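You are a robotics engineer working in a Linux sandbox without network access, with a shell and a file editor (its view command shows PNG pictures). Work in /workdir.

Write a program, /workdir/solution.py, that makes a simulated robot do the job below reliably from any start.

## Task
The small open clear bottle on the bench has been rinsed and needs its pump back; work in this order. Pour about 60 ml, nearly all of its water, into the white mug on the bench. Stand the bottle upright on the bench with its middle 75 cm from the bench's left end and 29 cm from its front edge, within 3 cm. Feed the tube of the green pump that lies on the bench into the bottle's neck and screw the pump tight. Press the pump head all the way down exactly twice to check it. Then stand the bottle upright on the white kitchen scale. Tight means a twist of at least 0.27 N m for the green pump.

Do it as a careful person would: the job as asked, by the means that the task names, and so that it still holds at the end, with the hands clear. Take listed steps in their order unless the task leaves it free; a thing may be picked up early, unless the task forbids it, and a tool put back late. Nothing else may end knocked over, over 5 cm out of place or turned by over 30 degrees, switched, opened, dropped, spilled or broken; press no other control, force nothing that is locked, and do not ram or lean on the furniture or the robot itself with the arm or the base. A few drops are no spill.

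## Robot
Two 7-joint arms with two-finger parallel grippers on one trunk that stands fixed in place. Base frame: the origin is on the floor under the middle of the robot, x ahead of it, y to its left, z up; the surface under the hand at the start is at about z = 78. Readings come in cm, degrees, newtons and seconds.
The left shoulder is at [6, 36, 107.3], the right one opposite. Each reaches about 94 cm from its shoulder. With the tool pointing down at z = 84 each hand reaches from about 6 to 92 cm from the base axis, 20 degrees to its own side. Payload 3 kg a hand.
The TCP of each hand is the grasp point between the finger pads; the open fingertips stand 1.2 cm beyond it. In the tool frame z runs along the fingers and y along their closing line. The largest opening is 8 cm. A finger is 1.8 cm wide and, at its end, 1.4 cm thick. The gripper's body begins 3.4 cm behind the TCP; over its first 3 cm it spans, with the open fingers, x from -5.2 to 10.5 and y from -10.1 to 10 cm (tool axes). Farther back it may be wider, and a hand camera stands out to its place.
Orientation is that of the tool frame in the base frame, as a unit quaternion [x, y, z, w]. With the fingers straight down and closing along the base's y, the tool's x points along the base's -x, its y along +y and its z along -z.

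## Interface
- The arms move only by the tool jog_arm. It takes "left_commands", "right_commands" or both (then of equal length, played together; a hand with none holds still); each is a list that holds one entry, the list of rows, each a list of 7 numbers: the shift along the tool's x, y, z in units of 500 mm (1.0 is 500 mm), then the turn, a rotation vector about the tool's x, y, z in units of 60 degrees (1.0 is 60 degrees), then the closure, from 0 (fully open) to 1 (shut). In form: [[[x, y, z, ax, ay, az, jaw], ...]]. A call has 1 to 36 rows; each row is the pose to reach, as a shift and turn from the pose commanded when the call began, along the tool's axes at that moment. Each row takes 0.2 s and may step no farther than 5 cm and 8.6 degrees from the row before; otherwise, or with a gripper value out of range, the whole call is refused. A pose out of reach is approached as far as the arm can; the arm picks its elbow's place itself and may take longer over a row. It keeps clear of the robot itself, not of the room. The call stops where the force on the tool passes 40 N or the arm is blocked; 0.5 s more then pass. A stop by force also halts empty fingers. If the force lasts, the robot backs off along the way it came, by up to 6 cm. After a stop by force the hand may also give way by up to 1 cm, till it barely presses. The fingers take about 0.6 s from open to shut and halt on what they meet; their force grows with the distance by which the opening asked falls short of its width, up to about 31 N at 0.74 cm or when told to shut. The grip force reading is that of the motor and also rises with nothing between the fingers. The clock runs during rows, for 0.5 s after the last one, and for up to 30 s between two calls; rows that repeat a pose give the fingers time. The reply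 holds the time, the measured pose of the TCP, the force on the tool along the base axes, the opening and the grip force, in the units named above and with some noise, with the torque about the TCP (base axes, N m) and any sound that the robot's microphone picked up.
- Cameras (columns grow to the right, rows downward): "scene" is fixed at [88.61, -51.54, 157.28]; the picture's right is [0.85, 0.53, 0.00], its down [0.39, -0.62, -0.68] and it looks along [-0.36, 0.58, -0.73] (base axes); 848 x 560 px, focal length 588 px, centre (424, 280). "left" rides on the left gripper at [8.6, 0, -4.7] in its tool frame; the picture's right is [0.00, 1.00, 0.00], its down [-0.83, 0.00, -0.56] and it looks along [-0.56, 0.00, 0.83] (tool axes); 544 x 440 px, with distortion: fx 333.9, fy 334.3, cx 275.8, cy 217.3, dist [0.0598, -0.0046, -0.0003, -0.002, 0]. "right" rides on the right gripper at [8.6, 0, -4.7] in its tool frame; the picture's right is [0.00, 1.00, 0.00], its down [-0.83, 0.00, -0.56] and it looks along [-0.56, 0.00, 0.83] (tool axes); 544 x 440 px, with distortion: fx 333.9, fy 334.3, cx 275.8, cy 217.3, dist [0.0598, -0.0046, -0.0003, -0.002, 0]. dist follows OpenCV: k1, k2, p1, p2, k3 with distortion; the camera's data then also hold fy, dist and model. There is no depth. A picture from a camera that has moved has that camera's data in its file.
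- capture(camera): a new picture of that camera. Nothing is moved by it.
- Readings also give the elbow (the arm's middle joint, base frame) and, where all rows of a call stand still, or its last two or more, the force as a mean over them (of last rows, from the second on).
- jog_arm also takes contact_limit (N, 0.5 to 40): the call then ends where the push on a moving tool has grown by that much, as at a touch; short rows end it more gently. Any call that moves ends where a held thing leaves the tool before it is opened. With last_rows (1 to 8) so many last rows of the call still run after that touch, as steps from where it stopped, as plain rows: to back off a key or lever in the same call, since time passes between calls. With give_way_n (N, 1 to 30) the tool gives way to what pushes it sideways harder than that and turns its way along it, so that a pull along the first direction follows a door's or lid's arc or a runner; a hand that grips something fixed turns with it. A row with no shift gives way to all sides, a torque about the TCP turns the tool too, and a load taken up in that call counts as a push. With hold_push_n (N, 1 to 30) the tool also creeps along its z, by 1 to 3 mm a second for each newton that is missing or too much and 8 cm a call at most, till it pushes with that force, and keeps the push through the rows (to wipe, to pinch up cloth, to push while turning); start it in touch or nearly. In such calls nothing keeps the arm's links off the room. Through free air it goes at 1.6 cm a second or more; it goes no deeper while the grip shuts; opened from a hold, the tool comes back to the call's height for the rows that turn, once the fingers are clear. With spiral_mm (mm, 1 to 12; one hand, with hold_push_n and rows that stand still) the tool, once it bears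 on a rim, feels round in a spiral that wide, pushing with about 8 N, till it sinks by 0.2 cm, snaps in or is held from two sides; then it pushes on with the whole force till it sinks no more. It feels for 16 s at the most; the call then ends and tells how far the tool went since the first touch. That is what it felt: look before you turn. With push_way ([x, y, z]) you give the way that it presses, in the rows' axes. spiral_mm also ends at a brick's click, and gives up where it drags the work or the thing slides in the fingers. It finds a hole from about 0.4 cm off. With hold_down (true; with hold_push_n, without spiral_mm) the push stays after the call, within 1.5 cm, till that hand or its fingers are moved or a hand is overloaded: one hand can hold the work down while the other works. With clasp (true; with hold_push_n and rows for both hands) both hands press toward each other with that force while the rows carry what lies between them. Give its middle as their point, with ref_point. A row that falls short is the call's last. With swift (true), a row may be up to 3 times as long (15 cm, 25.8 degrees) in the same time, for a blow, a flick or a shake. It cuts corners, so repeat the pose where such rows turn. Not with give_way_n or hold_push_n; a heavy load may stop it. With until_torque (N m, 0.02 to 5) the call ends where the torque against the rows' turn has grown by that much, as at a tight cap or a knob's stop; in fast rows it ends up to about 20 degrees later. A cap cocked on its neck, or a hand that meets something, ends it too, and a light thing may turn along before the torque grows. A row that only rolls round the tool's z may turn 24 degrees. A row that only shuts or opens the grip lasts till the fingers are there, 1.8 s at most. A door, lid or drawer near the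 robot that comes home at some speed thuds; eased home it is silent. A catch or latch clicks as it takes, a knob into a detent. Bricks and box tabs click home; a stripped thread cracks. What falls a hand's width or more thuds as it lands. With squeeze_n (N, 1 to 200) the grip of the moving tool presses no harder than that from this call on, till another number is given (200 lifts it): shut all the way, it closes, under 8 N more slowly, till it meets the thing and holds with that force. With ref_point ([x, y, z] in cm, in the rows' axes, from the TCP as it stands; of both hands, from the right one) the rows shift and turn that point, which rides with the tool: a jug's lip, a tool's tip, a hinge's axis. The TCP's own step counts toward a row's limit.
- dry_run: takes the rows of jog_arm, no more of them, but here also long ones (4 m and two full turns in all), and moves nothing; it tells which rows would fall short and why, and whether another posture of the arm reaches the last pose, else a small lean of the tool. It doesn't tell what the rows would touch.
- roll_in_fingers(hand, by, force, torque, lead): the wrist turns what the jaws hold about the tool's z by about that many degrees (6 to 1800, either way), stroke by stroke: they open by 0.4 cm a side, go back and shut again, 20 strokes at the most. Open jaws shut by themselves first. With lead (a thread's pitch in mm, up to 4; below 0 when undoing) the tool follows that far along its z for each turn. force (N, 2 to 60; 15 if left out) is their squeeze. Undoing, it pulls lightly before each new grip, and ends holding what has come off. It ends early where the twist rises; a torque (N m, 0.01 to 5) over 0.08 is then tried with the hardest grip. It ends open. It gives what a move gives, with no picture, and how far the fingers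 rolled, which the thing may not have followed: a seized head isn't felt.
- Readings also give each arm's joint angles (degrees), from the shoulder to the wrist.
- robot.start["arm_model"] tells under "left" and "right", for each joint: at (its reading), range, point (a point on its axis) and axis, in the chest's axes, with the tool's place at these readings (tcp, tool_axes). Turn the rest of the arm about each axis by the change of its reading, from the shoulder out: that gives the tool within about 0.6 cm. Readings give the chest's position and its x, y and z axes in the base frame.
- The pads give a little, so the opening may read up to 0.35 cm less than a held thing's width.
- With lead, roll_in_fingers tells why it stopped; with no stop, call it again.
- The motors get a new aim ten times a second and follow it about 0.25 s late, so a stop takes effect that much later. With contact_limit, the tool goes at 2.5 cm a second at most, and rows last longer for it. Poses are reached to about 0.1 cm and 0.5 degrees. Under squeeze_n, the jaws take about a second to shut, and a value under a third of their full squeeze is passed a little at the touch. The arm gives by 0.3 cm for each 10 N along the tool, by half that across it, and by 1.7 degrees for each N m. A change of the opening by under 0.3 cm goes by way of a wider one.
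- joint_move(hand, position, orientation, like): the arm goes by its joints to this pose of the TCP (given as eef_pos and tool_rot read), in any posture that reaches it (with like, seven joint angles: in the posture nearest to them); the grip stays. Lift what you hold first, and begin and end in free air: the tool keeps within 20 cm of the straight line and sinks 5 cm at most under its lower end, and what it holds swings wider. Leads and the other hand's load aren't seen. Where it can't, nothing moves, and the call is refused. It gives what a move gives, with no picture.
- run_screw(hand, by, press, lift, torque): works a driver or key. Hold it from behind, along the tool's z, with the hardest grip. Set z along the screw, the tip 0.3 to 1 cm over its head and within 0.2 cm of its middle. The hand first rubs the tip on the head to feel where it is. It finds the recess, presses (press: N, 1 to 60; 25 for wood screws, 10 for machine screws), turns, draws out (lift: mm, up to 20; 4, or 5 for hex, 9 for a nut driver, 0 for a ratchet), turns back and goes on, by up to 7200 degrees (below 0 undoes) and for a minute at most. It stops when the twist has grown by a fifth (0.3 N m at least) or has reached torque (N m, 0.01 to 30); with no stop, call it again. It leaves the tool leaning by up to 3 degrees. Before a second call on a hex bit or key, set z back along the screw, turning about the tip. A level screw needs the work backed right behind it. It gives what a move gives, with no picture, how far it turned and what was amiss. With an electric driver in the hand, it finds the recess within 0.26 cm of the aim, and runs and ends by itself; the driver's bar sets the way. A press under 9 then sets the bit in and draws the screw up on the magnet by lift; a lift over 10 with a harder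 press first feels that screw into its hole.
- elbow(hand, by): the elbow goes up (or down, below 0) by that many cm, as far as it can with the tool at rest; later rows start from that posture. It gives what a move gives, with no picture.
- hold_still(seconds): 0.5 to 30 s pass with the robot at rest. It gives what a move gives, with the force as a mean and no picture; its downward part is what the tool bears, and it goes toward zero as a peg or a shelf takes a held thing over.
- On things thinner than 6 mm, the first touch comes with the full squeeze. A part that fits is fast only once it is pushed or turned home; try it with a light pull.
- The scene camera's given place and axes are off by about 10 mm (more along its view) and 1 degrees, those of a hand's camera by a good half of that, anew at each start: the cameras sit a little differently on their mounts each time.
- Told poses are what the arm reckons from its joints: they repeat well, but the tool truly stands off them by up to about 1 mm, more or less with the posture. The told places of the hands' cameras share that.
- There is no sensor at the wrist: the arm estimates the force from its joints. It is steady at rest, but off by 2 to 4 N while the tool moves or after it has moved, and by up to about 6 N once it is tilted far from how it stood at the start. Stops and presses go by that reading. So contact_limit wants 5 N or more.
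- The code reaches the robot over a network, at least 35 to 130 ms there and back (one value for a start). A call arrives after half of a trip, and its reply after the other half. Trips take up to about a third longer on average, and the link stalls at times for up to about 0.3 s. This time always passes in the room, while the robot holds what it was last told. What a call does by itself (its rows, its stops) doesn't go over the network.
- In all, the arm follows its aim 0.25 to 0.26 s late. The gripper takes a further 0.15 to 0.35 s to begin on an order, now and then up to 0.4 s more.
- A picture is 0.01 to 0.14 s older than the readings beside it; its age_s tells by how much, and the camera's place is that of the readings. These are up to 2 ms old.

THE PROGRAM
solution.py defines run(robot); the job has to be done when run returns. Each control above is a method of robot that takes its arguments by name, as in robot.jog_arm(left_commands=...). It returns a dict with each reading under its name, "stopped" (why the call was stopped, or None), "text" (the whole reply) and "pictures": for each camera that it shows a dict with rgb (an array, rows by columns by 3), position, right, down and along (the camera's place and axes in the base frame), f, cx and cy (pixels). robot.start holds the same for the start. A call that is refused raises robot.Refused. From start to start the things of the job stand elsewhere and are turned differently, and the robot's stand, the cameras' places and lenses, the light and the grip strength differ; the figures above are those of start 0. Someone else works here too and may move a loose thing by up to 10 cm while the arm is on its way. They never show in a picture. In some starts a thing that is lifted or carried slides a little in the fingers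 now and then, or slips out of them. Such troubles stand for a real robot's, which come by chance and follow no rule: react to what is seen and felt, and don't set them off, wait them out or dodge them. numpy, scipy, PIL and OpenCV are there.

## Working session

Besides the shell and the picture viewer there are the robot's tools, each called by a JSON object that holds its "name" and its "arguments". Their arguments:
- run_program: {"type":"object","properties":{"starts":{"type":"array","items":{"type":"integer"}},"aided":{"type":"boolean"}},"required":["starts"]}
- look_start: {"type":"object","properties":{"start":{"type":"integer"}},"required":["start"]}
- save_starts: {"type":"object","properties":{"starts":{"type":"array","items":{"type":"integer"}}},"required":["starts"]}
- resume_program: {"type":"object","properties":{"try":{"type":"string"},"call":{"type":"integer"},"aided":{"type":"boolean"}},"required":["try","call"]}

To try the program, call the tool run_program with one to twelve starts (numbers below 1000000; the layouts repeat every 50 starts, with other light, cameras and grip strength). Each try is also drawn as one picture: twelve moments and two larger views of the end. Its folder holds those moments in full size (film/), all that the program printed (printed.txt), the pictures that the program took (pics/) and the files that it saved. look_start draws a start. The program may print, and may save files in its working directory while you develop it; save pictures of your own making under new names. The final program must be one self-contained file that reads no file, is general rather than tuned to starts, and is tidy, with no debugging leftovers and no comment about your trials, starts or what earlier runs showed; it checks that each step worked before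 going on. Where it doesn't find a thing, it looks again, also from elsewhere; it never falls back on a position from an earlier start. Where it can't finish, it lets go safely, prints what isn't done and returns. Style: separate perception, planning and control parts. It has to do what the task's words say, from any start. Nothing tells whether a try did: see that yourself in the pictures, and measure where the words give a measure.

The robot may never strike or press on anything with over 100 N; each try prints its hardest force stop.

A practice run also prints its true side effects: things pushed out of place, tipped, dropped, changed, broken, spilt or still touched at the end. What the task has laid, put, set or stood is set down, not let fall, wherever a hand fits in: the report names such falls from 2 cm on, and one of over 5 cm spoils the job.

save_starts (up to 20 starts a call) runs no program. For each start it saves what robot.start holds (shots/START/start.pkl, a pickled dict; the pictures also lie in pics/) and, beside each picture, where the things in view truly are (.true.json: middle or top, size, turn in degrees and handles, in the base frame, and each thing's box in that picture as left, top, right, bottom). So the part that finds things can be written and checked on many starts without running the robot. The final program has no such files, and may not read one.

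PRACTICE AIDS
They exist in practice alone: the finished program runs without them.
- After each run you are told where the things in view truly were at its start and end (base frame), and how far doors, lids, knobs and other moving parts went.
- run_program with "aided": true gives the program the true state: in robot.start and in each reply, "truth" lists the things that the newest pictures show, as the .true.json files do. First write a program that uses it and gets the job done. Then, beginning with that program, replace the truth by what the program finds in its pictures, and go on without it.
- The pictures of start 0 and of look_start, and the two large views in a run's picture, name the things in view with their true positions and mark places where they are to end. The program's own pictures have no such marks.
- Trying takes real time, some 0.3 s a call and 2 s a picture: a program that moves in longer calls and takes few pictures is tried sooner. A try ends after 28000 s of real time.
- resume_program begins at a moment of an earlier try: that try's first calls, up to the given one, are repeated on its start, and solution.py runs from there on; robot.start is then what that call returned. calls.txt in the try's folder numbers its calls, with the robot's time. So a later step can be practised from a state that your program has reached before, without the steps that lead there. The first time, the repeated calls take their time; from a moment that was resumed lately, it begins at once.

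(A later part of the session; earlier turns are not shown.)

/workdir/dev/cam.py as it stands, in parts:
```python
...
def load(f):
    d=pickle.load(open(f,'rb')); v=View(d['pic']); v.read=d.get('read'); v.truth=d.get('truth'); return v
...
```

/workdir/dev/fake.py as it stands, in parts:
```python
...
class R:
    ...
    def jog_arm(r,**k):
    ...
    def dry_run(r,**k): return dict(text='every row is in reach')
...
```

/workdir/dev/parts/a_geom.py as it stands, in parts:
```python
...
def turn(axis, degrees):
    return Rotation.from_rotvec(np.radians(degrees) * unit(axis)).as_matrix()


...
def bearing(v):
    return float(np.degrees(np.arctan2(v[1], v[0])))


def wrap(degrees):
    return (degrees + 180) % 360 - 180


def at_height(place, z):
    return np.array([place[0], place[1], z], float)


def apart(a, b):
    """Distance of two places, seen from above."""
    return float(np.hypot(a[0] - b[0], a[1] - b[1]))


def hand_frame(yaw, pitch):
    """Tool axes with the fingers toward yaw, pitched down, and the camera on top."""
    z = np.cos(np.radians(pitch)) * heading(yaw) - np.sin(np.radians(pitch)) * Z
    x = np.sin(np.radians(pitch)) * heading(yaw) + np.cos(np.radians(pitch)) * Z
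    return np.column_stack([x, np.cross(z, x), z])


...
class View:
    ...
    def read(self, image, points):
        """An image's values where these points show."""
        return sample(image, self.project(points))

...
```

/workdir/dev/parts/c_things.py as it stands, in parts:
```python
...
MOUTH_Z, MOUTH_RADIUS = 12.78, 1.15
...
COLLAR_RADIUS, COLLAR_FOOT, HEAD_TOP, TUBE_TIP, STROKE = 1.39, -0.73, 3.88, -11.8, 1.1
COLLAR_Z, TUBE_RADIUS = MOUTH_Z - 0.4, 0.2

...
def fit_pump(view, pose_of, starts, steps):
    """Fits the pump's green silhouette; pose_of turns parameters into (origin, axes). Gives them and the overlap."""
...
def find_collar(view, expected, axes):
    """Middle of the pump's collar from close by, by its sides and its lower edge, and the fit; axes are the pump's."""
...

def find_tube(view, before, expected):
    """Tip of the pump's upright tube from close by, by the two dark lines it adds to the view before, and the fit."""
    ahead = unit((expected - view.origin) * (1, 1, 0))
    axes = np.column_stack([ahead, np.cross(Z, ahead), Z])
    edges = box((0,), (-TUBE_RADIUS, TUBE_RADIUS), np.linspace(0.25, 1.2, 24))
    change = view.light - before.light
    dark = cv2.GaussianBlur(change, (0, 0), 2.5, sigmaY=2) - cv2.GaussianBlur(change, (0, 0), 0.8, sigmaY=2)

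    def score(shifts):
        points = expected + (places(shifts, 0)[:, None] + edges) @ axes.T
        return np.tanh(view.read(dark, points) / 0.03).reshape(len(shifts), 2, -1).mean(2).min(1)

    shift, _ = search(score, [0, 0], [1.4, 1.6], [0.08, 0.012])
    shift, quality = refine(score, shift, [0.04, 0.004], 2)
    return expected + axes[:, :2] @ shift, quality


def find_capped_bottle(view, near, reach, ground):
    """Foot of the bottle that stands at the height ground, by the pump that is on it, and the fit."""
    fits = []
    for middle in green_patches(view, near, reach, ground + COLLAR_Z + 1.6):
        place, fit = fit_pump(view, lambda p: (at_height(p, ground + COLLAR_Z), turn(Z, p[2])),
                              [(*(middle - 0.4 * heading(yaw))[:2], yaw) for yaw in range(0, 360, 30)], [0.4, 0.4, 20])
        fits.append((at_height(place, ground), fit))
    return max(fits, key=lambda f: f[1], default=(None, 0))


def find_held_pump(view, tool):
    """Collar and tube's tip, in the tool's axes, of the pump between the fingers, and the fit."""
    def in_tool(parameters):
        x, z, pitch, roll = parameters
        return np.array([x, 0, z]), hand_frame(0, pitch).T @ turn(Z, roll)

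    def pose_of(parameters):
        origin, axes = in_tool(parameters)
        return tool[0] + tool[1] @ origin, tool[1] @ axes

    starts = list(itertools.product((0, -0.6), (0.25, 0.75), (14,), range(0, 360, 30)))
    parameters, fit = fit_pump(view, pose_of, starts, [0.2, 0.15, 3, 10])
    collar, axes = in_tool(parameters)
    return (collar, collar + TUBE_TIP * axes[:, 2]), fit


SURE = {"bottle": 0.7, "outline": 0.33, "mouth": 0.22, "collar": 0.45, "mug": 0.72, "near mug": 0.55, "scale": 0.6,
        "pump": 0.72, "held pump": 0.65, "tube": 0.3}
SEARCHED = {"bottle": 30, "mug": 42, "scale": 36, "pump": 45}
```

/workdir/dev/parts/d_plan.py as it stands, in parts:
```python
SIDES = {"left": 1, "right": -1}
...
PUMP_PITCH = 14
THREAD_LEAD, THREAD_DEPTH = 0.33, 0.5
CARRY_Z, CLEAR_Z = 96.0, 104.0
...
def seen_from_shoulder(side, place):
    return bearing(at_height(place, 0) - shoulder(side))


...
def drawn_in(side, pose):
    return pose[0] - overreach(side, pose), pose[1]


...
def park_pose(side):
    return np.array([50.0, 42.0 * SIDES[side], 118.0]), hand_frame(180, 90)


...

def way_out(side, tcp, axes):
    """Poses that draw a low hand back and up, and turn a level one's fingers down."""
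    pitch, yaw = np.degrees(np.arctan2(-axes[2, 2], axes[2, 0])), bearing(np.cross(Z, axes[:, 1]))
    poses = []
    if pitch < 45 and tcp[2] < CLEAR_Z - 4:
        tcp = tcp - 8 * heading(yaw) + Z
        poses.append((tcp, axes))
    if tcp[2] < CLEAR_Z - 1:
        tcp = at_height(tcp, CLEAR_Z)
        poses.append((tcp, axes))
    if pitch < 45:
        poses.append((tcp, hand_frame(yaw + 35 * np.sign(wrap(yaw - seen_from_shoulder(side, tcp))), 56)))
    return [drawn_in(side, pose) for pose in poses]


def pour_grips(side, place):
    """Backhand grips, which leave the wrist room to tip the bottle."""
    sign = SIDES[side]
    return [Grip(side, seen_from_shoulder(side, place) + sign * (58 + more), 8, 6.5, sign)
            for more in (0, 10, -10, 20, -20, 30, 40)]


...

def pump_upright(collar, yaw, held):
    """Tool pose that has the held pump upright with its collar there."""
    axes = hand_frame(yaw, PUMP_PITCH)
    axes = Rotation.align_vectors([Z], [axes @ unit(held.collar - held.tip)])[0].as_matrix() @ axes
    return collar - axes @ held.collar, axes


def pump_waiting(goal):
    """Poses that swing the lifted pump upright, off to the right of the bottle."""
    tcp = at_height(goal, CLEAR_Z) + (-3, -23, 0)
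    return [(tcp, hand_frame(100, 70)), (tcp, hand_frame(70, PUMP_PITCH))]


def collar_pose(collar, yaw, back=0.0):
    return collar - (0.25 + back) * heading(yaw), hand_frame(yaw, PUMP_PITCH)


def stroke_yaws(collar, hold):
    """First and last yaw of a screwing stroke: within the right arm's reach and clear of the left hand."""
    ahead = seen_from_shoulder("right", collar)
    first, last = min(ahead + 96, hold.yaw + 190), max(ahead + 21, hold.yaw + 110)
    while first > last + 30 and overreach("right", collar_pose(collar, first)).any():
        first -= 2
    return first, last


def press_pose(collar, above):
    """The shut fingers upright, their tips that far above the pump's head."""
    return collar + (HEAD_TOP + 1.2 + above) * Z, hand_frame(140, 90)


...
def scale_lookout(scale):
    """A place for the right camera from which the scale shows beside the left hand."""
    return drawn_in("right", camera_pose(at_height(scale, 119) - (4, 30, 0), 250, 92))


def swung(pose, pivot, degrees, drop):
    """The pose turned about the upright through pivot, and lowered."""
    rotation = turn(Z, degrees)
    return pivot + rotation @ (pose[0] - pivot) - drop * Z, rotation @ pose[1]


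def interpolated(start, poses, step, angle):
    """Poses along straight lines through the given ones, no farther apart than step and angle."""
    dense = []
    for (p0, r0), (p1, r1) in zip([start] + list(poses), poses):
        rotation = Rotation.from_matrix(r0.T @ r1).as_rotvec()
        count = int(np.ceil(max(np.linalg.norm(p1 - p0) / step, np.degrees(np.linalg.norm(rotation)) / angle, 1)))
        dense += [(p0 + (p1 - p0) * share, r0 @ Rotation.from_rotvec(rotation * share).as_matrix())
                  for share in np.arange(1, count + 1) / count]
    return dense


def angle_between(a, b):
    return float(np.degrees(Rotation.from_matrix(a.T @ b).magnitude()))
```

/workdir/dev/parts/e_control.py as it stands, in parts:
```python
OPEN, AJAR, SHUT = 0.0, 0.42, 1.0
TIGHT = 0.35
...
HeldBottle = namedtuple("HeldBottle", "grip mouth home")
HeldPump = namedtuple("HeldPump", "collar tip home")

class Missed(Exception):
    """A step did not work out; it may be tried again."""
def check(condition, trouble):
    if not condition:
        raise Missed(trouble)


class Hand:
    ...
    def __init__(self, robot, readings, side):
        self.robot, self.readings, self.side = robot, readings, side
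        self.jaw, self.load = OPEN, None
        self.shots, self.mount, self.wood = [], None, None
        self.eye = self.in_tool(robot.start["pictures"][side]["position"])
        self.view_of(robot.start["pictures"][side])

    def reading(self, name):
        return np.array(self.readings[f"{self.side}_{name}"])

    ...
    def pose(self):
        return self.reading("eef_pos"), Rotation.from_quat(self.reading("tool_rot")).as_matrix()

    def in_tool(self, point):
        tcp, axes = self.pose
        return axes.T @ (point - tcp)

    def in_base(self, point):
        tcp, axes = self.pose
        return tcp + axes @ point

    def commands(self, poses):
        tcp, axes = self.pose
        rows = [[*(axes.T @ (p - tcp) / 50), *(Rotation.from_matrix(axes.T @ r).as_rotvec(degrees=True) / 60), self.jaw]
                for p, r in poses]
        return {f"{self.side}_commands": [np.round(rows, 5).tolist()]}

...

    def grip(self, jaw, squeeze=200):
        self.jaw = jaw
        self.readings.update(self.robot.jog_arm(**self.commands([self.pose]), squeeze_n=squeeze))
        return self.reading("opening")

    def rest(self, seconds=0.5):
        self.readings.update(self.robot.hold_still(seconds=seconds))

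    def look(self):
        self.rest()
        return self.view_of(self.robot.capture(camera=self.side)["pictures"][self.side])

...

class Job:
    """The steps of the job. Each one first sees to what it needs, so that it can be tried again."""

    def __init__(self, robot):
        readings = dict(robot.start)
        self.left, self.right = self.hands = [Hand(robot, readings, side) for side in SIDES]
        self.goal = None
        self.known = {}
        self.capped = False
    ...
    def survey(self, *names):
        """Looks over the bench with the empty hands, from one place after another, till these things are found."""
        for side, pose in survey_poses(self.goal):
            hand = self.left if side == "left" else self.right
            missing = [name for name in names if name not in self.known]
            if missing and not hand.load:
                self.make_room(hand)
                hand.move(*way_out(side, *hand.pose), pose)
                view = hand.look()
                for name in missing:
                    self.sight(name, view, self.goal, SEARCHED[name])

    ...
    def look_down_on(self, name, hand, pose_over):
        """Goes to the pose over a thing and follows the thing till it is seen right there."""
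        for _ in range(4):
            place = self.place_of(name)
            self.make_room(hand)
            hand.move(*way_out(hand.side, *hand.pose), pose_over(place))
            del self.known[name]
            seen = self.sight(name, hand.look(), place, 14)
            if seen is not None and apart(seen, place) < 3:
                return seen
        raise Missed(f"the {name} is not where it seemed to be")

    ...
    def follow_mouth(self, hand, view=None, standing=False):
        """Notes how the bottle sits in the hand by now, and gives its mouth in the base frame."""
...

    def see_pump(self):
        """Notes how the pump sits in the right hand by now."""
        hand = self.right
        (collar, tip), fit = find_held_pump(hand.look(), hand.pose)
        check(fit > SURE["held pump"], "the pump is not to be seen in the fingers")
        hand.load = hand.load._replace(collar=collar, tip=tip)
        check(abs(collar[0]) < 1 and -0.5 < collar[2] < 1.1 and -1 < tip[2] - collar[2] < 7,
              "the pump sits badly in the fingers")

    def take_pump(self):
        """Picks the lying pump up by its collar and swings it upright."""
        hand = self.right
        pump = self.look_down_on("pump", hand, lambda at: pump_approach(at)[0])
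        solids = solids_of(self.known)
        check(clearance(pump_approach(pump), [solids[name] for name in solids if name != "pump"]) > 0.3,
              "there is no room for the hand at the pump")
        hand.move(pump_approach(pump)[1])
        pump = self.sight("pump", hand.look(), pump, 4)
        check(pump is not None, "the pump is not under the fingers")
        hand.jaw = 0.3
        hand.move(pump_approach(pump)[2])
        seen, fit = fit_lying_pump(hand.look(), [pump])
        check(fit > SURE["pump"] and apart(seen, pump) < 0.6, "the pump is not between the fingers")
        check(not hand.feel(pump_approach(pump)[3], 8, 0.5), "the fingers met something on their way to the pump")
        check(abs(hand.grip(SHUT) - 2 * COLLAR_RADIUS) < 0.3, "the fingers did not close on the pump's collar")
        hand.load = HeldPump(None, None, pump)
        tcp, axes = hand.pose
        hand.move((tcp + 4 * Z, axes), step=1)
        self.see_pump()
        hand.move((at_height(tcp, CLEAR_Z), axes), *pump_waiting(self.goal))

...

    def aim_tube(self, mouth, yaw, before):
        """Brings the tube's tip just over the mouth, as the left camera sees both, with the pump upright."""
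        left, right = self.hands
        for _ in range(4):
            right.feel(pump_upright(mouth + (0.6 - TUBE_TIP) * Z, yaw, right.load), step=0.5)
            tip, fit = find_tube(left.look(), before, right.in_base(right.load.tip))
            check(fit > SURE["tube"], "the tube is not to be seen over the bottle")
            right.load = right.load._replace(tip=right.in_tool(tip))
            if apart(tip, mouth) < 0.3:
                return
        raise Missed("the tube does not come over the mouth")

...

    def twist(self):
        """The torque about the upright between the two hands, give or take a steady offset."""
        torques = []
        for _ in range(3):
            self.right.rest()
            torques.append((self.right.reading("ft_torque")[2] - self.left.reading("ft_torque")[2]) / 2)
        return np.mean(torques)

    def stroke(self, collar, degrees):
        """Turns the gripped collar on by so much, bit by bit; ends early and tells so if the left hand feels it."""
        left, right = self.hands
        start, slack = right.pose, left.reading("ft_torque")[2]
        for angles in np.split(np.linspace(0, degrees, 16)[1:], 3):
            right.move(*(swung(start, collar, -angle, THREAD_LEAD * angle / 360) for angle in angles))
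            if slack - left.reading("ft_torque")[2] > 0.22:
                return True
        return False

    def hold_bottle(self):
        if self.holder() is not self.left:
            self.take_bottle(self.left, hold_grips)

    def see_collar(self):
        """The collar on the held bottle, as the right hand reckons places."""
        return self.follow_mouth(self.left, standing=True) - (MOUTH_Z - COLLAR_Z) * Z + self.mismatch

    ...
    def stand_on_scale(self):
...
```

```bash
cd /workdir && sed -n 421,900p dev/parts/e_control.py; cat dev/wrap.py dev/fake.py dev/build.py dev/lg.sh
```

```text
        hand.move(*tipped(style, 60, 70), angle=4)
        hand.move(*tipped(style, 78, 85, 92, 100, 108, 115), angle=1.8)
        hand.rest(2)
        hand.move(*tipped(style, 100, 85, 70, 50, 30), lookout(style), step=3, angle=6)

    def stand_on_bench(self):
        if not self.holder():
            self.take_bottle(self.left, hold_grips)
        hand = self.holder()
        self.hover(hand, self.goal)
        self.set_down(hand, self.goal)
        check(apart(self.release_bottle(hand), self.goal) < 2, "the bottle stands off its place")

    def feed_tube(self):
        left, right = self.hands
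        if clearance(pump_approach(self.place_of("pump")), [solids_of({"bottle": self.place_of("bottle")})["bottle"]]) < 1:
            self.hold_bottle()
            self.lift_bottle(left)
            left.move((left.pose[0] + 20 * Y, left.pose[1]), step=3)
        self.take_pump()
        self.hold_bottle()
        if apart(left.in_base(left.load.mouth), self.goal) > 2.5:
            self.hover(left, self.goal)
            self.set_down(left, self.goal)
        yaw = stroke_yaws(left.in_base(left.load.mouth), left.load.grip)[0]
        for _ in range(3):
            before = left.look()
            mouth = self.follow_mouth(left, before, standing=True)
            self.see_pump()
            right.move(pump_upright(mouth + (2 - TUBE_TIP) * Z, yaw, right.load), step=3)
            self.see_pump()
            self.aim_tube(mouth, yaw, before)
            if not any(right.feel(pump_upright(mouth + height * Z, yaw, right.load), step=step)
                       for height, step in ((4.2, 0.5), (1.3, 0.25))) and self.seat_collar(mouth, yaw):
                self.capped, right.load = True, None
                del self.known["pump"]
                return
            tcp, axes = right.pose
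            right.move((at_height(tcp, CLEAR_Z + 1), axes), step=2)
        raise Missed("the tube does not go into the neck")

    def screw_tight(self):
        right = self.right
        self.hold_bottle()
        collar = self.see_collar()
        first, last = stroke_yaws(collar, self.left.load.grip)
        for _ in range(18):
            if right.jaw != SHUT:
                if apart(right.pose[0], collar) > 2:
                    tcp, axes = collar_pose(collar, first - 30, 8)
                    right.move(*way_out("right", tcp, axes)[::-1], (tcp, axes), collar_pose(collar, first - 30))
                right.move(collar_pose(collar, first))
                collar = self.see_collar()
                check(abs(right.grip(SHUT, 30) - 2 * COLLAR_RADIUS) < 0.3, "the fingers did not close on the collar")
            resisted = self.stroke(collar, first - last)
            gripped = self.twist() if resisted else 0
            right.grip(AJAR)
            if resisted and gripped - self.twist() > TIGHT:
                right.move(collar_pose(collar, first - 20))
                check(self.see_collar()[2] < BENCH_Z + COLLAR_Z + 0.25, "the pump jammed before it was down")
                return
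            collar = collar - THREAD_LEAD * (first - last) / 360 * Z
        raise Missed("the pump does not get tight")

    def press_twice(self):
        right = self.right
        self.hold_bottle()
        collar = self.see_collar()
        above = drawn_in("right", press_pose(collar, 7))
        right.move(*way_out("right", *right.pose), above)
        right.grip(SHUT)
        right.move(press_pose(collar, 1))
        while self.presses < 2:
            check(right.feel(press_pose(collar, -0.8), 5, 0.15), "the pump's head is not under the fingers")
            unloaded = right.reading("contact_force")[2] - 6
            right.feel(press_pose(collar, -STROKE - 2.2), 22, 0.2)
            sunk = press_pose(collar, 0)[0][2] - right.pose[0][2]
            pushed = right.reading("contact_force")[2] - unloaded
            self.presses += sunk > 0.8 * STROKE
            right.move(press_pose(collar, 2), step=0.6)
            right.move(press_pose(collar, 1))
            check(sunk > STROKE - 0.2 and pushed > 18, "the pump's head did not go all the way down")
        right.move(above)

    def stand_on_scale(self):
        left, right = self.hands
        scale = self.place_of("scale")
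        self.hold_bottle()
        right.move(*way_out("right", *right.pose), scale_lookout(scale))
        for hovering in (False, True, True):
            if hovering:
                self.hover(left, pan_of(scale))
            view, aimed_at = right.look(), self.known.pop("scale")
            view.hide(left.pose[0] + HAND_POINTS @ left.pose[1].T)
            scale, fit = find_scale(view, aimed_at, 13, 0.5)
            check(fit > SURE["scale"], "the scale is not where it was")
            scale[2] += 180 * (abs(wrap(scale[2] - aimed_at[2])) > 90)
            self.known["scale"] = scale
            if hovering and apart(scale, aimed_at) < 1.5:
                break
        else:
            raise Missed("the scale does not stay in its place")
        self.set_down(left, pan_of(scale))
        right.park()
        foot = self.release_bottle(left)
        check(foot[2] == SCALE_TOP and apart(foot, pan_of(scale)) < 3.5, "the bottle stands off the scale's pan")

    # Letting go

    def let_go(self):
        """Puts back what is held and parks both hands; a hand that can't put its load down keeps it."""
        def clear_right():
            if isinstance(self.right.load, HeldPump):
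                tcp, axes = self.right.pose
                self.right.move((at_height(tcp, max(tcp[2], CLEAR_Z)), axes), step=2)
                self.right.move(pump_waiting(self.goal)[-1])
            elif not self.right.load:
                self.right.park()

        def put_bottle_back():
            hand = self.holder()
            if hand:
                (here, turned), (tcp, axes) = hand.pose, carried_to(hand.load.home, hand.load.grip, hand.load.mouth)
                if np.linalg.norm(here - tcp) > 1:
                    hand.move((at_height(here, max(here[2], CARRY_Z) + 1), turned), (at_height(tcp, CARRY_Z), axes),
                              (tcp + 5 * Z, axes), step=3)
                    hand.feel((tcp - 0.6 * Z, axes))
                self.known["bottle"], hand.load = hand.load.home, None
            for hand in self.hands:
                if not hand.load:
                    hand.park()

        def put_pump_back():
            if isinstance(self.right.load, HeldPump):
                self.lay_pump_down()
                self.right.park()

        for action in (clear_right, put_bottle_back, put_pump_back):
            try:
                action()
            except Exception as trouble:
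                print("While letting go:", trouble)


STEPS = (("find the bottle's place on the bench", Job.find_goal),
         ("pour the water into the mug", Job.pour),
         ("stand the bottle on its place", Job.stand_on_bench),
         ("feed the pump's tube into the neck", Job.feed_tube),
         ("screw the pump tight", Job.screw_tight),
         ("press the pump twice", Job.press_twice),
         ("stand the bottle on the scale", Job.stand_on_scale))


def run(robot):
    job = Job(robot)
    for index, (name, step) in enumerate(STEPS):
        for _ in range(TRIES):
            try:
                step(job)
                break
            except Exception as trouble:
                print(f"Could not {name}: {trouble}")
                job.let_go()
        else:
            print("Not done:", "; ".join(name for name, _ in STEPS[index:]))
            return
    job.let_go()
    print("Done.")


# ---------------- dev wrapper ----------------
import pickle as _pk, time as _time, sys as _sys, traceback as _tb
np.set_printoptions(precision=2, suppress=True, linewidth=250)
_LOG = []; _LOOKS = []; _T = {}; _ST = {'n': 0, 't': 0.0}
def _log(*a):
    _LOG.append(' '.join(str(x) for x in a))
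def _flush():
    open('log.txt', 'w').write('\n'.join(_LOG) + '\n'); _pk.dump(_LOOKS, open('looks.pk', 'wb'))
def _note(r):
    t = r.get('truth')
    if isinstance(t, dict): t = t.get('things', [])
    for x in t or []: _T[x['name']] = x
    return [x['name'] for x in t or []]
def _tr(names):
    out = []
    for n, s in (('clear bottle', 'B'), ('green pump', 'P'), ('mug', 'M'), ('kitchen scale', 'S'), ('green pump head', 'H')):
        if n in names:
            x = _T[n]; c = np.array(x['centre'])
            if n == 'mug': c = c - 1.9 * heading(x['yaw'])
            out.append(f"{s}{c} " + (f"now{x['now']}" if s == 'H' else f"y{x.get('yaw')} t{x.get('tilt')}"))
    return ' '.join(out)
def _where():
    f = _sys._getframe(2); names = []
    while f:
        if isinstance(f.f_locals.get('self'), Job) and not f.f_code.co_name.startswith('<'): names.append(f.f_code.co_name)
        f = f.f_back
    return '/'.join(names[::-1])
class _Proxy:
    def __init__(s, r): s._r = r; s.start = r.start; s.Refused = r.Refused; s._last = dict(r.start); _note(r.start)
    def __getattr__(s, name):
        def call(**k):
            _ST['n'] += 1; n = _ST['n']; w = _where()
            r = getattr(s._r, name)(**k); names = _note(r); _ST['t'] = r.get('t', _ST['t'])
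            if name != 'dry_run': s._last.update({a: b for a, b in r.items() if a not in ('pictures', 'truth')})
            if name == 'jog_arm':
                h = 'left' if 'left_commands' in k else 'right'; R = Rotation.from_quat(r[h + '_tool_rot']).as_matrix()
                o = {a: b for a, b in k.items() if not a.endswith('commands')}
                snd = [l for l in r['text'].split('\n') if l.startswith('heard')]
                _log(n, f"t{r['t']:.1f}", w, h[0].upper(), len(k[h + '_commands'][0]), o or '', np.array(r[h + '_eef_pos']), f"y{bearing(np.cross(Z, R[:, 1])):.0f} p{np.degrees(np.arctan2(-R[2, 2], R[2, 0])):.0f}",
                     'q', np.round(r[h + '_joint angles']).astype(int), 'F', r[h + '_contact_force'], 'op', r[h + '_opening'], r[h + '_finger_force'], ('Tz', r['left_ft_torque'][2], r['right_ft_torque'][2]) if 'screw' in w else '', snd or '', ('STOP ' + r['stopped'][:90]) if r['stopped'] else '')
            elif name == 'capture':
                h = k['camera']; p = {a: b for a, b in r['pictures'][h].items() if a != 'rgb'}
                _LOOKS.append(dict(n=n, where=w, hand=h, pic=p, read={a: b for a, b in s._last.items() if a not in ('pictures', 'text', 'arm_model', 'truth')}, truth=dict(_T), shown=names))
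                _log(n, 'LOOK', w, h, _tr(names))
            elif name == 'dry_run': _log(n, 'dry', w, r['text'][:200].replace('\n', ' '))
            elif k.get('seconds') != 0.5 or 'twist' in w: _log(n, 'rest', w, 'TL', r['left_ft_torque'], 'TR', r['right_ft_torque'], 'FL', r['left_contact_force'], 'FR', r['right_contact_force'])
            return r
        return call
def _spy(name):
    f = globals()[name]
    def g(*a, **k):
        t = _time.process_time(); r = f(*a, **k)
        _log('     ', name, *((np.hstack(r[0]) if r[0] is not None else None, '%.2f' % r[1]) if r else (None,)), '(%.1fs)' % (_time.process_time() - t))
        if _LOOKS: _LOOKS[-1].setdefault('found', []).append((name, a[2:] if name == 'find_tube' else a[1:] if name in ('find_mouth', 'find_collar', 'find_held_pump', 'fit_bottle', 'find_capped_bottle') else a[1:3], r))
        return r
    globals()[name] = g
for _n in 'find_mount find_bench_corner find_bottle find_mouth find_mug find_scale find_pump find_collar find_capped_bottle find_held_pump find_tube'.split(): _spy(_n)
_view_of = Hand.view_of
def _view_of2(self, picture):
    v = _view_of(self, picture)
    if _LOOKS: _LOOKS[-1].update(mount=self.mount, wood=self.wood); _LOOKS[-1]['pic']['position'] = self.in_base(self.eye)
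    return v
Hand.view_of = _view_of2
_fit_bottle = fit_bottle
def fit_bottle(view, near, reach):
    r = _fit_bottle(view, near, reach)
    if reach > 2: _log('      fit_bottle', r[0], '%.2f' % r[1])
    return r
_let_go = Job.let_go
def _let_go2(self):
    e = _sys.exc_info()[1]
    if e is not None: _log('!!!!! TROUBLE', repr(e), '' if isinstance(e, Missed) else _tb.format_exc())
    _flush(); _let_go(self); _flush()
Job.let_go = _let_go2
TRIES = 3
_run = run
def run(robot):
    try: _run(_Proxy(robot))
    finally:
        _flush(); print('t', _ST['t'], 'calls', _ST['n'], 'looks', len(_LOOKS))
exec(open('/workdir/dev/lib.py').read())
import traceback
s=int(sys.argv[1]); T=layout(s); B=np.array(T['bench']['top']); GOAL=B+[-22,5,0]
W=dict(bottle=at_height(T['clear bottle']['centre'],78),mug=(np.array(T['mug']['centre'])-1.9*heading(T['mug']['yaw']))[:2],pump=np.array([B[0]-28.87,B[1]-10,180,112.]),scale=np.array([B[0]-10,B[1]+28,0.]),turn=0)
class R:
    class Refused(Exception): pass
    def __init__(r):
        r.start=pickle.load(open(f'shots/{s}/start.pkl','rb')); r.st=dict(r.start); r.t=0; r.n=0; r.hold={}
    def pose(r,h): return np.array(r.st[h+'_eef_pos']),Rotation.from_quat(r.st[h+'_tool_rot']).as_matrix()
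    def jog_arm(r,**k):
        h='left' if 'left_commands' in k else 'right'; rows=np.array(k[h+'_commands'][0]); assert len(rows)<=36
        d=np.diff(np.vstack([np.zeros(7),rows]),axis=0); assert np.linalg.norm(d[:,:3],axis=1).max()*50<5 and np.linalg.norm(d[:,3:6],axis=1).max()*60<8.6,d
        p,A=r.pose(h); q=p+A@rows[-1,:3]*50; A2=A@Rotation.from_rotvec(rows[-1,3:6]*60,degrees=True).as_matrix(); stop=None
        f=sys._getframe(2).f_back.f_code.co_name; g=sys._getframe(2).f_code.co_name
        if 'contact_limit' in k:
            floor={'set_down':q[2]+1,'seat_collar':90.9,'press_twice':95.45 if k['contact_limit']<10 else 94.35}.get(f,0)
            if q[2]<floor: q[2]=floor; stop='force'
            r.st['right_contact_force']=[0,0,k['contact_limit']+(5 if k['contact_limit']>10 else 0)]
        if f=='stroke':
            W['turn']+=25
            if W['turn']>540: r.st['right_ft_torque']=[0,0,.5]; r.st['left_ft_torque']=[0,0,-.5]
        jaw=rows[-1,6]
        if jaw<1: r.st['right_ft_torque']=r.st['left_ft_torque']=[0,0,0]; r.st[h+'_opening']=8*(1-jaw); r.hold.pop(h,None)
        elif r.st[h+'_opening']>4:
            r.st[h+'_opening']={'take_bottle':3.9,'press_twice':0}.get(g,2.78)
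            if g=='take_bottle': r.hold[h]=A.T@(W['bottle']+MOUTH_Z*Z-p)
        if h in r.hold: W['bottle']=q+A2@r.hold[h]-MOUTH_Z*Z
        r.st[h+'_eef_pos']=q; r.st[h+'_tool_rot']=Rotation.from_matrix(A2).as_quat(); r.t+=len(rows)*.2+.6; r.n+=1
        if len(sys.argv)>2: print(f,g,h,len(rows),q-at_height(GOAL,0),'%.0f %.0f'%(bearing(np.cross(Z,A2[:,1])),np.degrees(np.arctan2(-A2[2,2],A2[2,0]))),jaw)
        return dict(r.st,stopped=stop)
    def dry_run(r,**k): return dict(text='every row is in reach')
    def hold_still(r,seconds): r.t+=seconds; return dict(r.st)
    def capture(r,camera):
        p,A=r.pose(camera); r.looks=getattr(r,'looks',0)+1
        return dict(pictures={camera:dict(r.start['pictures'][camera],position=p+A@CAMERA,right=A@[0,1,0],down=A@[-.83,0,-.56],along=A@[-.56,0,.83])})
find_mount=lambda s:(np.zeros(4),1)
find_bench_corner=lambda v:(GOAL+[-29,75,0],0)
find_bottle=lambda v,n,r,a:(a(np.zeros((2,2))),(W['bottle'].copy(),1))[1]; fit_bottle=find_capped_bottle=lambda v,n,r,g=0:(W['bottle'].round(3),1)
find_mug=lambda v,n,r,a,s=0:(a(np.zeros((2,2))),(W['mug'],1))[1]; find_scale=lambda v,n,r,s=0:(W['scale'].copy(),1); find_pump=lambda *a:(W['pump'],1)
find_mouth=lambda v,e,a,s:((e,0.),1); find_collar=lambda v,e,a:(e,1); find_held_pump=lambda v,t:((np.array([.05,0,.25]),np.array([-11.4,0,3.2])),1); find_tube=lambda v,b,e:(e+.01,1); fit_lying_pump=lambda v,s:(s[0],1)
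_lg=Job.let_go
def lg(self):
    if sys.exc_info()[1]: traceback.print_exc(); sys.exit()
    _lg(self)
Job.let_go=lg
r=R(); t=time.time(); run(r); print(r.t,r.n,r.looks,time.time()-t)
import sys,glob
heads={'a':'Geometry and camera model','b':'Perception','d':'Planning','e':'Control'}
doc=open('/workdir/dev/doc.txt').read()
out=doc
for f in sorted(glob.glob('/workdir/dev/parts/*.py')):
    k=f.split('/')[-1][0]; s=open(f).read()
    if k in heads and k!='a': s='\n\n# '+'-'*116+'\n# '+heads[k]+'\n# '+'-'*116+'\n\n'+s.lstrip('\n')
    out+=s
if 'dev' in sys.argv: out+=open('/workdir/dev/wrap.py').read()
for a in sys.argv[2:]: out+=open(a).read()
open('/workdir/solution.py','w').write(out); compile(out,'solution.py','exec'); print(len(out.split('\n')),'lines')
#!/bin/bash
# lg.sh run_start from to : compact log of calls from..to
awk -v a=$2 -v b=$3 '{ if ($1 ~ /^[0-9]+$/) n=$1; if (n>=a && n<=b) print }' /workdir/runs/$1/log.txt | grep -v find_mount | sed -E 's/ ([MS])\[[^]]*\] y[-0-9.]+ t[0-9]+//g; s/ [a-z_]+\/([a-z_]+\/)*([a-z_]+) / \2 /; s/ q \[[^]]*\]/'"${4:+&}"'/; s/stopped in row/row/; s/ \([0-9.]+s\)//; s/  +/ /g; s/squeeze_n/sq/; s/contact_limit/cl/' | cut -c1-${W:-190}
```

```bash
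cd /workdir && cp -r dev/parts dev/parts_bak_$(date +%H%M) && python - <<'EOF'
import re
def sub(path, a, b, count=1):
    s=open(path).read(); assert s.count(a)>=1, (path,a); 
    if count==1: assert s.count(a)==1, ('multi',path,a)
    open(path,'w').write(s.replace(a,b))
def between(path, a, b, new):
    s=open(path).read(); i=s.index(a); j=s.index(b,i+1); open(path,'w').write(s[:i]+new+s[j:])
C='dev/parts/c_things.py'; D='dev/parts/d_plan.py'; E='dev/parts/e_control.py'
# perception
between(C,'def find_tube(','def find_capped_bottle(','')
between(C,'def find_held_pump(','SURE = ','''def find_held_pump(view, tool):
    """The pump between the fingers: its collar in the tool's axes, the tool's pitch that has it upright, the fit."""
    def pose_of(parameters):
        x, z, pitch, roll = parameters
        return tool[0] + tool[1] @ (x, 0, z), tool[1] @ hand_frame(0, pitch).T @ turn(Z, roll)

    starts = list(itertools.product((0, -0.6), (0.25, 0.75), (14,), range(0, 360, 30)))
    (x, z, pitch, _), fit = fit_pump(view, pose_of, starts, [0.2, 0.15, 3, 10])
    return (np.array([x, 0, z]), pitch), fit


''')
sub(C,', "tube": 0.3}','}')
sub(C,'COLLAR_Z, TUBE_RADIUS = MOUTH_Z - 0.4, 0.2','COLLAR_Z = MOUTH_Z - 0.4')
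# planning
sub(D,'np.array([50.0, 42.0 * SIDES[side], 118.0])','np.array([44.0, 52.0 * SIDES[side], 120.0])')
sub(D,'THREAD_LEAD, THREAD_DEPTH = 0.33, 0.5','THREAD_LEAD = 0.33')
sub(D,'''def way_out(side, tcp, axes):
    """Poses that draw a low hand back and up, and turn a level one's fingers down."""
    pitch, yaw = np.degrees(np.arctan2(-axes[2, 2], axes[2, 0])), bearing(np.cross(Z, axes[:, 1]))
''','''def yaw_and_pitch(axes):
    return bearing(np.cross(Z, axes[:, 1])), np.degrees(np.arctan2(-axes[2, 2], axes[2, 0]))


def way_out(side, tcp, axes):
    """Poses that draw a low hand back and up, and turn a level one's fingers down."""
    yaw, pitch = yaw_and_pitch(axes)
''')
sub(D,'''def pour_grips(''','''def way_to(side, start, end):
    """Poses from start out into free air and on to end; a wide turn goes round the way that the wrist allows."""
    poses = way_out(side, *start)
    ends = (poses or [start])[-1], end
    stop = seen_from_shoulder(side, end[0]) + 45
    first, last = ((yaw_and_pitch(axes)[0] - stop) % 360 + stop for _, axes in ends)
    if abs(first - last) > 150:
        poses.append(drawn_in(side, ((ends[0][0] + end[0]) / 2, hand_frame((first + last) / 2, 75))))
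    return poses + [end]


def pour_grips(''')
between(D,'def pump_upright(','def pump_waiting(','''def pump_upright(collar, yaw, held, lean=0.0):
    """Tool pose that has the held pump upright, or leaning so far away from the hand, with its collar there."""
    axes = hand_frame(yaw, held.pitch + lean)
    return collar - axes @ held.collar, axes


''')
sub(D,'max(ahead + 21, hold.yaw + 110)','max(ahead + 21, hold.yaw + 118)')
between(D,'def swung(','def interpolated(','')
# control
sub(E,'HeldPump = namedtuple("HeldPump", "collar tip home")','HeldPump = namedtuple("HeldPump", "collar pitch bias home")')
sub(E,'self.jaw, self.load = OPEN, None\n','self.jaw, self.load, self.aim = OPEN, None, self.pose\n')
between(E,'    def commands(self, poses):','    def grip(self','''    def commands(self, start, poses):
        tcp, axes = start
        turns = Rotation.from_matrix([axes.T @ pose[1] for pose in poses]).as_rotvec(degrees=True)
        rows = [[*(axes.T @ (pose[0] - tcp) / 50), *(turned / 60), self.jaw] for pose, turned in zip(poses, turns)]
        return {f"{self.side}_commands": [np.round(rows, 5).tolist()]}

    def reaches(self, poses):
        return "every row is in reach" in self.robot.dry_run(**self.commands(self.pose, poses))["text"]

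    def jog(self, start, poses, **options):
        """One call through the poses, reckoned from start; gives the reason if it was stopped."""
        reply = self.robot.jog_arm(**self.commands(start, poses), **options)
        self.readings.update(reply)
        self.aim = self.pose if reply["stopped"] else poses[-1]
        if self.load and ("left the tool" in (reply["stopped"] or "") or self.reading("opening") < 1.5):
            self.load = None
            raise Missed(f"what the {self.side} hand held slipped out of it")
        return reply["stopped"]

    def follow(self, poses, step, angle, **options):
        """Goes through the poses in as few calls as may be; gives the reason if it was stopped."""
        ahead = interpolated(self.pose, poses, step, angle)
        while ahead:
            axes = self.pose[1]
            batch = list(itertools.takewhile(lambda pose: angle_between(axes, pose[1]) < 100, ahead[:36]))
            ahead = ahead[len(batch):]
            stopped = self.jog(self.pose, batch, **options)
            if stopped:
                return stopped
            tcp, axes = self.pose
            check(np.linalg.norm(tcp - batch[-1][0]) < 2.5 and angle_between(axes, batch[-1][1]) < 8,
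                  f"the {self.side} arm fell short")
        return None

    def move(self, *poses, step=4.5, angle=7):
        stopped = self.follow(poses, step, angle)
        check(not stopped, stopped)

    def travel(self, pose):
        self.move(*way_to(self.side, self.pose, pose))

    def feel(self, pose, limit=6, step=0.25):
        """Goes slowly toward the pose; tells whether something was touched on the way."""
        return bool(self.follow([pose], step, 3, contact_limit=limit))

    def push(self, *poses, step=0.3, angle=6):
        """Moves the aim through the poses, whatever the arm gives under its load."""
        stopped = self.jog(self.aim, interpolated(self.aim, poses, step, angle))
        check(not stopped, stopped)

    def wiggle_down(self):
        """Presses down lightly and feels round in a small spiral till what is held sinks."""
        self.jog(self.pose, [self.pose], hold_push_n=6, spiral_mm=4, push_way=(self.pose[1].T @ -Z).tolist())
        self.aim = self.pose

''')
sub(E,'self.robot.jog_arm(**self.commands([self.pose]), squeeze_n=squeeze)','self.robot.jog_arm(**self.commands(self.aim, [self.aim]), squeeze_n=squeeze)')
between(E,'''        tcp, axes = self.pose
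        if np.linalg.norm(tcp - park_pose''','class Job:','''        tcp, axes = park_pose(self.side)
        try:
            if np.linalg.norm(self.pose[0] - tcp) > 2:
                self.travel((tcp, axes))
        except Missed:
            check(self.pose[0][2] > CLEAR_Z - 2, f"the {self.side} hand does not get clear")
            self.readings.update(self.robot.joint_move(
                hand=self.side, position=tcp.tolist(), orientation=Rotation.from_matrix(axes).as_quat().tolist(),
                like=list(self.robot.start[f"{self.side}_joint angles"])))


''')
sub(E,'hand.move(*way_out(side, *hand.pose), pose)','hand.travel(pose)')
sub(E,'hand.move(*way_out(hand.side, *hand.pose), pose_over(place))','hand.travel(pose_over(place))')
sub(E,'right.move(*way_out("right", *right.pose), scale_lookout(scale))','right.travel(scale_lookout(scale))')
between(E,'    def see_pump(self):','    def take_pump(','''    def see_pump(self):
        """Notes how the pump sits in the right hand by now; the first look, at a known pitch, gauges the others."""
        hand = self.right
        (collar, pitch), fit = find_held_pump(hand.look(), hand.pose)
        check(fit > SURE["held pump"], "the pump is not to be seen in the fingers")
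        bias = pitch - PUMP_PITCH if hand.load.bias is None else hand.load.bias
        hand.load = hand.load._replace(collar=collar, pitch=pitch - bias, bias=bias)
        check(abs(collar[0]) < 1 and -0.5 < collar[2] < 1.1 and -5 < hand.load.pitch < 35,
              "the pump sits badly in the fingers")

''')
sub(E,'''        hand.load = HeldPump(None, None, pump)
''','''        hand.load = HeldPump(None, None, None, pump)
        self.see_pump()
''')
between(E,'    def aim_tube(','    def twist(self):','''    def lower_tube(self, mouth, yaw, lean):
        """Lowers the pump from above till its collar is just over the mouth; tells if the tube went in freely."""
        right = self.right
        for height in (2, 0.8):
            self.see_pump()
            right.move(pump_upright(mouth + (height - TUBE_TIP) * Z, yaw, right.load, lean), step=3)
        held = right.load
        if right.feel(pump_upright(mouth + (-1.5 - TUBE_TIP) * Z, yaw, held, lean)):
            return False
        if right.feel(pump_upright(mouth + 4.2 * Z, yaw, held, lean), step=0.5):
            return False
        self.see_pump()
        return abs(right.load.pitch - held.pitch) < 6 and not right.feel(pump_upright(mouth + 1.3 * Z, yaw, right.load))

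    def seat_collar(self, mouth, yaw):
        """Centres the collar over the mouth, as the left camera sees both, and lowers it; tells if it went on."""
        left, right = self.hands

        def collar():
            """Where the right hand reckons the collar to be, and where the left camera sees it."""
            reckoned = right.in_base(right.load.collar)
            seen, fit = find_collar(left.look(), reckoned, np.eye(3))
            check(fit > SURE["collar"], "the pump's collar is not to be seen over the bottle")
            return np.array([reckoned, seen])

        def seated():
            return collar()[:, 2].mean() < mouth[2] + 0.38

        aside = left.pose[1][:, 1]
        self.mismatch = aside * (np.subtract(*collar()) @ aside)
        right.move(pump_upright(mouth + self.mismatch + 1.2 * Z, yaw, right.load))
        right.feel(pump_upright(mouth + self.mismatch - 0.8 * Z, yaw, right.load), step=0.15)
        if seated():
            return True
        right.wiggle_down()
        return seated()

''')
between(E,'    def stroke(self','    def hold_bottle(','''    def stroke(self, collar, first, last):
        """Turns the gripped collar on, bit by bit; ends early and tells so if the left hand feels it."""
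        left, right = self.hands
        slack = left.reading("ft_torque")[2]
        for yaws in np.split(np.linspace(first, last, 16)[1:], 3):
            right.push(*(collar_pose(collar - THREAD_LEAD * (first - yaw) / 360 * Z, yaw) for yaw in yaws))
            if slack - left.reading("ft_torque")[2] > 0.22:
                return True
        return False

    def press(self, collar):
        """Pushes the pump's head down till it sinks no more, lets it up again, and gives how far it sank."""
        right = self.right
        right.rest()
        unloaded, sunk = right.reading("contact_force")[2], -STROKE
        for depth in (0.8, 1.8, 2.1, 2.4, 2.7):
            right.push(press_pose(collar, -depth))
            before, sunk = sunk, press_pose(collar, 0)[0][2] - right.pose[0][2]
            if sunk < before + 0.07 or not 3.5 < right.reading("contact_force")[2] - unloaded < 27:
                break
        right.push(press_pose(collar, 0.7))
        return sunk if depth > 0.8 else 0.0

''')
between(E,'''        for _ in range(3):
            before = left.look()''','    def stand_on_scale(','''        for lean in (0, 2.5, -2.5):
            mouth = self.follow_mouth(left, standing=True)
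            if self.lower_tube(mouth, yaw, lean) and self.seat_collar(mouth, yaw):
                self.capped, right.load = True, None
                del self.known["pump"]
                right.grip(AJAR)
                return
            tcp, axes = right.pose
            right.move((at_height(tcp, CLEAR_Z + 1), axes), step=2)
        raise Missed("the tube does not go into the neck")

    def screw_tight(self):
        right = self.right
        self.hold_bottle()
        collar = self.see_collar()
        first, last = stroke_yaws(collar, self.left.load.grip)
        if apart(right.pose[0], collar) > 2:
            tcp, axes = collar_pose(collar, first - 30, 8)
            above, *way_in = way_out("right", tcp, axes)[::-1]
            right.travel(above)
            right.move(*way_in, (tcp, axes), collar_pose(collar, first - 30))
        right.move(collar_pose(collar, first))
        for _ in range(18):
            check(abs(right.grip(SHUT, 30) - 2 * COLLAR_RADIUS) < 0.3, "the fingers did not close on the collar")
            resisted = self.stroke(collar, first, last)
            gripped = self.twist() if resisted else 0
            right.grip(AJAR)
            tight = resisted and gripped - self.twist() > TIGHT
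            right.push(collar_pose(collar, first))
            seen = self.see_collar()
            check(apart(seen, collar) < 0.7, "the bottle shifted in the fingers")
            if tight:
                right.push(collar_pose(collar, first - 20))
                check(seen[2] < BENCH_Z + COLLAR_Z + 0.25, "the pump jammed before it was down")
                return
        raise Missed("the pump does not get tight")

    def press_twice(self):
        right = self.right
        self.hold_bottle()
        collar = self.see_collar()
        above = drawn_in("right", press_pose(collar, 7))
        right.travel(above)
        right.grip(SHUT)
        right.move(press_pose(collar, 0.7))
        while self.presses < 2:
            sunk = self.press(collar)
            self.presses += sunk > 0.65 * STROKE
            check(sunk > 0.8 * STROKE, "the pump's head did not go all the way down")
        right.move(above)

''')
sub('dev/wrap.py',' find_tube\'.split()','\'.split()')
EOF
grep -n "first - 20" -B3 -A3 dev/parts/e_control.py | head -30; W=200 dev/lg.sh 012_start51 120 175 | head -90
```

```text
522-            seen = self.see_collar()
523-            check(apart(seen, collar) < 0.7, "the bottle shifted in the fingers")
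524-            if tight:
525:                right.push(collar_pose(collar, first - 20))
526-                check(seen[2] < BENCH_Z + COLLAR_Z + 0.25, "the pump jammed before it was down")
527-                return
528-        raise Missed("the pump does not get tight")
121 LOOK see_pump right B[60.2 4.6 84.4] y-18.0 t0 P[60.2 4.9 99.7] y128.0 t1 H[ 60.4 5.2 108.2] now-0.0
 find_held_pump [ -0. 0. -0.07 -11.54 0. 2.42] 0.97
122 t160.9 feed_tube R 1 [ 60.22 4.59 104.71] y130 p12 F [-1.5, 0.2, 3.2] op 2.74 43.9 
124 LOOK see_pump right B[60.2 4.6 84.4] y-18.0 t0 P[60.1 4.8 99.4] y128.0 t2 H[ 60.5 5. 107.9] now-0.0
 find_held_pump [ -0.01 0. -0.11 -11.56 0. 2.28] 0.96
125 t163.3 aim_tube R 3 {'cl': 6} [ 60.11 4.64 103.21] y130 p12 F [0.5, 0.1, 4.2] op 2.74 44.0 
127 LOOK aim_tube left B[60.2 4.6 84.4] y-18.0 t0 P[60. 4.8 97.9] y128.0 t2 H[ 60.4 5. 106.4] now-0.0
 find_tube [59.9 4.79 91.45] 0.37
128 t165.2 aim_tube R 1 {'cl': 6} [ 60.11 4.68 103.15] y130 p14 F [0.8, 2.2, 2.6] op 2.74 44.2 
130 LOOK aim_tube left B[60.2 4.6 84.4] y-18.0 t0 P[60.1 4.7 97.8] y128.0 t0 H[ 60.4 5.1 106.3] now-0.0
 find_tube [60.02 4.81 91.37] 0.45
131 t167.3 aim_tube R 1 {'cl': 6} [ 60.13 4.62 103.22] y130 p15 F [0.7, 1.6, 0.4] op 2.74 43.7 
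133 LOOK aim_tube left B[60.2 4.6 84.4] y-18.0 t0 P[60.2 4.6 97.9] y128.0 t1 H[ 60.3 5.2 106.4] now-0.0
 find_tube [60.22 4.5 91.44] 0.37
134 t172.4 feed_tube R 17 {'cl': 6} [60.17 4.71 95.05] y130 p15 F [-1.2, 1.6, 2.9] op 2.74 44.4 
135 t175.4 feed_tube R 12 {'cl': 6} [60.13 4.66 92.11] y130 p15 F [0.1, -0.7, 3.9] op 2.74 44.2 
137 LOOK seat_collar left B[60.2 4.6 84.4] y-18.0 t0 P[60.2 4.6 86.8] y128.0 t1 H[60.3 5.1 95.3] now-0.0
 find_collar [60.18 4.27 91.95] 0.61
138 t177.5 seat_collar R 1 [60.11 4.86 91.99] y130 p14 F [-1.1, 0.1, 3.1] op 2.74 44.1 
139 t179.1 seat_collar R 14 {'cl': 6} [60.15 4.95 91.61] y130 p15 F [0.5, 0.9, 5.4] op 2.74 43.7 STOP row 5 (right hand): the force on the tool changed by as much as was asked; the 
141 LOOK seat_collar left B[60.2 4.6 84.4] y-18.0 t0 P[60.2 4.9 86.3] y128.0 t1 H[60.4 5.4 94.8] now-0.0
 find_collar [60.19 4.64 91.45] 0.60
142 t181.2 seat_collar R 1 [60.15 4.94 92.13] y130 p15 F [-0.9, -0.7, 1.6] op 2.74 43.7 
144 LOOK seat_collar left B[60.2 4.6 84.4] y-18.0 t0 P[60.3 4.9 86.8] y128.0 t1 H[60.3 5.4 95.3] now-0.0
 find_collar [60.19 4.67 91.96] 0.59
145 t183.3 seat_collar R 1 [60.18 4.79 92.01] y130 p15 F [0.5, -0.5, 2.1] op 2.74 44.2 
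146 t185.1 seat_collar R 14 {'cl': 6} [60.16 4.81 91.63] y130 p15 F [-0.7, 0.2, 3.5] op 2.74 43.8 STOP row 6 (right hand): the force on the tool changed by as much as was asked; the 
148 LOOK seat_collar left B[60.2 4.6 84.4] y-18.0 t0 P[60.3 4.7 86.3] y128.0 t1 H[60.4 5.3 94.8] now-0.0
 find_collar [60.39 4.26 91.32] 0.53
149 t187.3 seat_collar R 1 [60.18 4.81 92.16] y130 p14 F [0.7, 0.7, 1.8] op 2.74 44.1 
151 LOOK seat_collar left B[60.2 4.6 84.4] y-18.0 t0 P[60.2 4.8 86.8] y128.0 t1 H[60.4 5.3 95.3] now-0.0
 find_collar [60.26 4.35 91.95] 0.59
152 t189.4 seat_collar R 1 [60.17 5.01 92.01] y130 p15 F [1.1, -1.4, 2.9] op 2.74 44.0 
153 t191.0 seat_collar R 14 {'cl': 6} [60.15 5.03 91.64] y130 p15 F [-1.0, 0.6, 4.0] op 2.74 43.5 STOP row 5 (right hand): the force on the tool changed by as much as was asked; the 
155 LOOK seat_collar left B[60.2 4.7 84.4] y-18.0 t0 P[60.2 5. 86.3] y128.0 t1 H[60.4 5.5 94.8] now-0.0
 find_collar [60.17 4.71 91.46] 0.61
156 t193.1 seat_collar R 1 [60.09 5. 92.13] y130 p15 F [-0.4, 0.3, 1.1] op 2.74 44.1 
157 t195.1 feed_tube R 7 [ 60.11 4.96 104.99] y130 p15 F [0.4, 0.8, 1.7] op 2.74 43.9 
159 LOOK feed_tube left B[60.2 4.7 84.4] y-18.0 t0 P[60.2 5. 99.7] y128.0 t1 H[ 60.3 5.5 108.2] now-0.0
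 find_mouth [60.38 4.35 90.76 0. ] 0.46
161 LOOK see_pump right B[60.2 4.7 84.4] y-18.0 t0 P[60.2 5. 99.7] y128.0 t1 H[ 60.3 5.5 108.2] now-0.0
 find_held_pump [ 0.05 0. -0.08 -11.45 0. 2.56] 0.96
162 t198.4 feed_tube R 1 [ 60.41 4.44 104.47] y130 p13 F [-1.3, 0.3, 0.3] op 2.74 44.5 
164 LOOK see_pump right B[60.2 4.7 84.4] y-18.0 t0 P[60.3 4.5 99.2] y128.0 t1 H[ 60.7 4.8 107.7] now-0.0
 find_held_pump [ 0.01 0. -0.1 -11.54 0. 2.31] 0.97
165 t200.9 aim_tube R 3 {'cl': 6} [ 60.28 4.43 103.14] y130 p12 F [0.4, -0.6, 4.1] op 2.74 44.1 
167 LOOK aim_tube left B[60.2 4.7 84.4] y-18.0 t0 P[60.2 4.5 97.8] y128.0 t1 H[ 60.6 4.8 106.3] now-0.0
 find_tube [60.06 4.38 91.38] 0.42
168 t202.8 aim_tube R 1 {'cl': 6} [ 60.28 4.42 103.17] y130 p13 F [0.4, 0.1, 2.1] op 2.74 44.4 
170 LOOK aim_tube left B[60.2 4.7 84.4] y-18.0 t0 P[60.3 4.5 97.8] y128.0 t1 H[ 60.6 4.8 106.3] now-0.0
 find_tube [60.17 4.62 91.39] 0.41
171 t204.8 aim_tube R 1 {'cl': 6} [ 60.38 4.45 103.1 ] y130 p14 F [0.9, 1.1, 1.5] op 2.74 43.9 
173 LOOK aim_tube left B[60.2 4.7 84.4] y-18.0 t0 P[60.5 4.4 97.8] y128.0 t1 H[ 60.6 4.9 106.3] now-0.0
 find_tube [60.57 4.23 91.34] 0.46
174 t209.9 feed_tube R 17 {'cl': 6} [60.34 4.41 94.92] y130 p14 F [-0.5, 0.8, 4.2] op 2.74 44.2 
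175 t212.8 feed_tube R 12 {'cl': 6} [60.31 4.39 91.99] y130 p14 F [-0.3, 0.7, 2.2] op 2.74 44.3 
```

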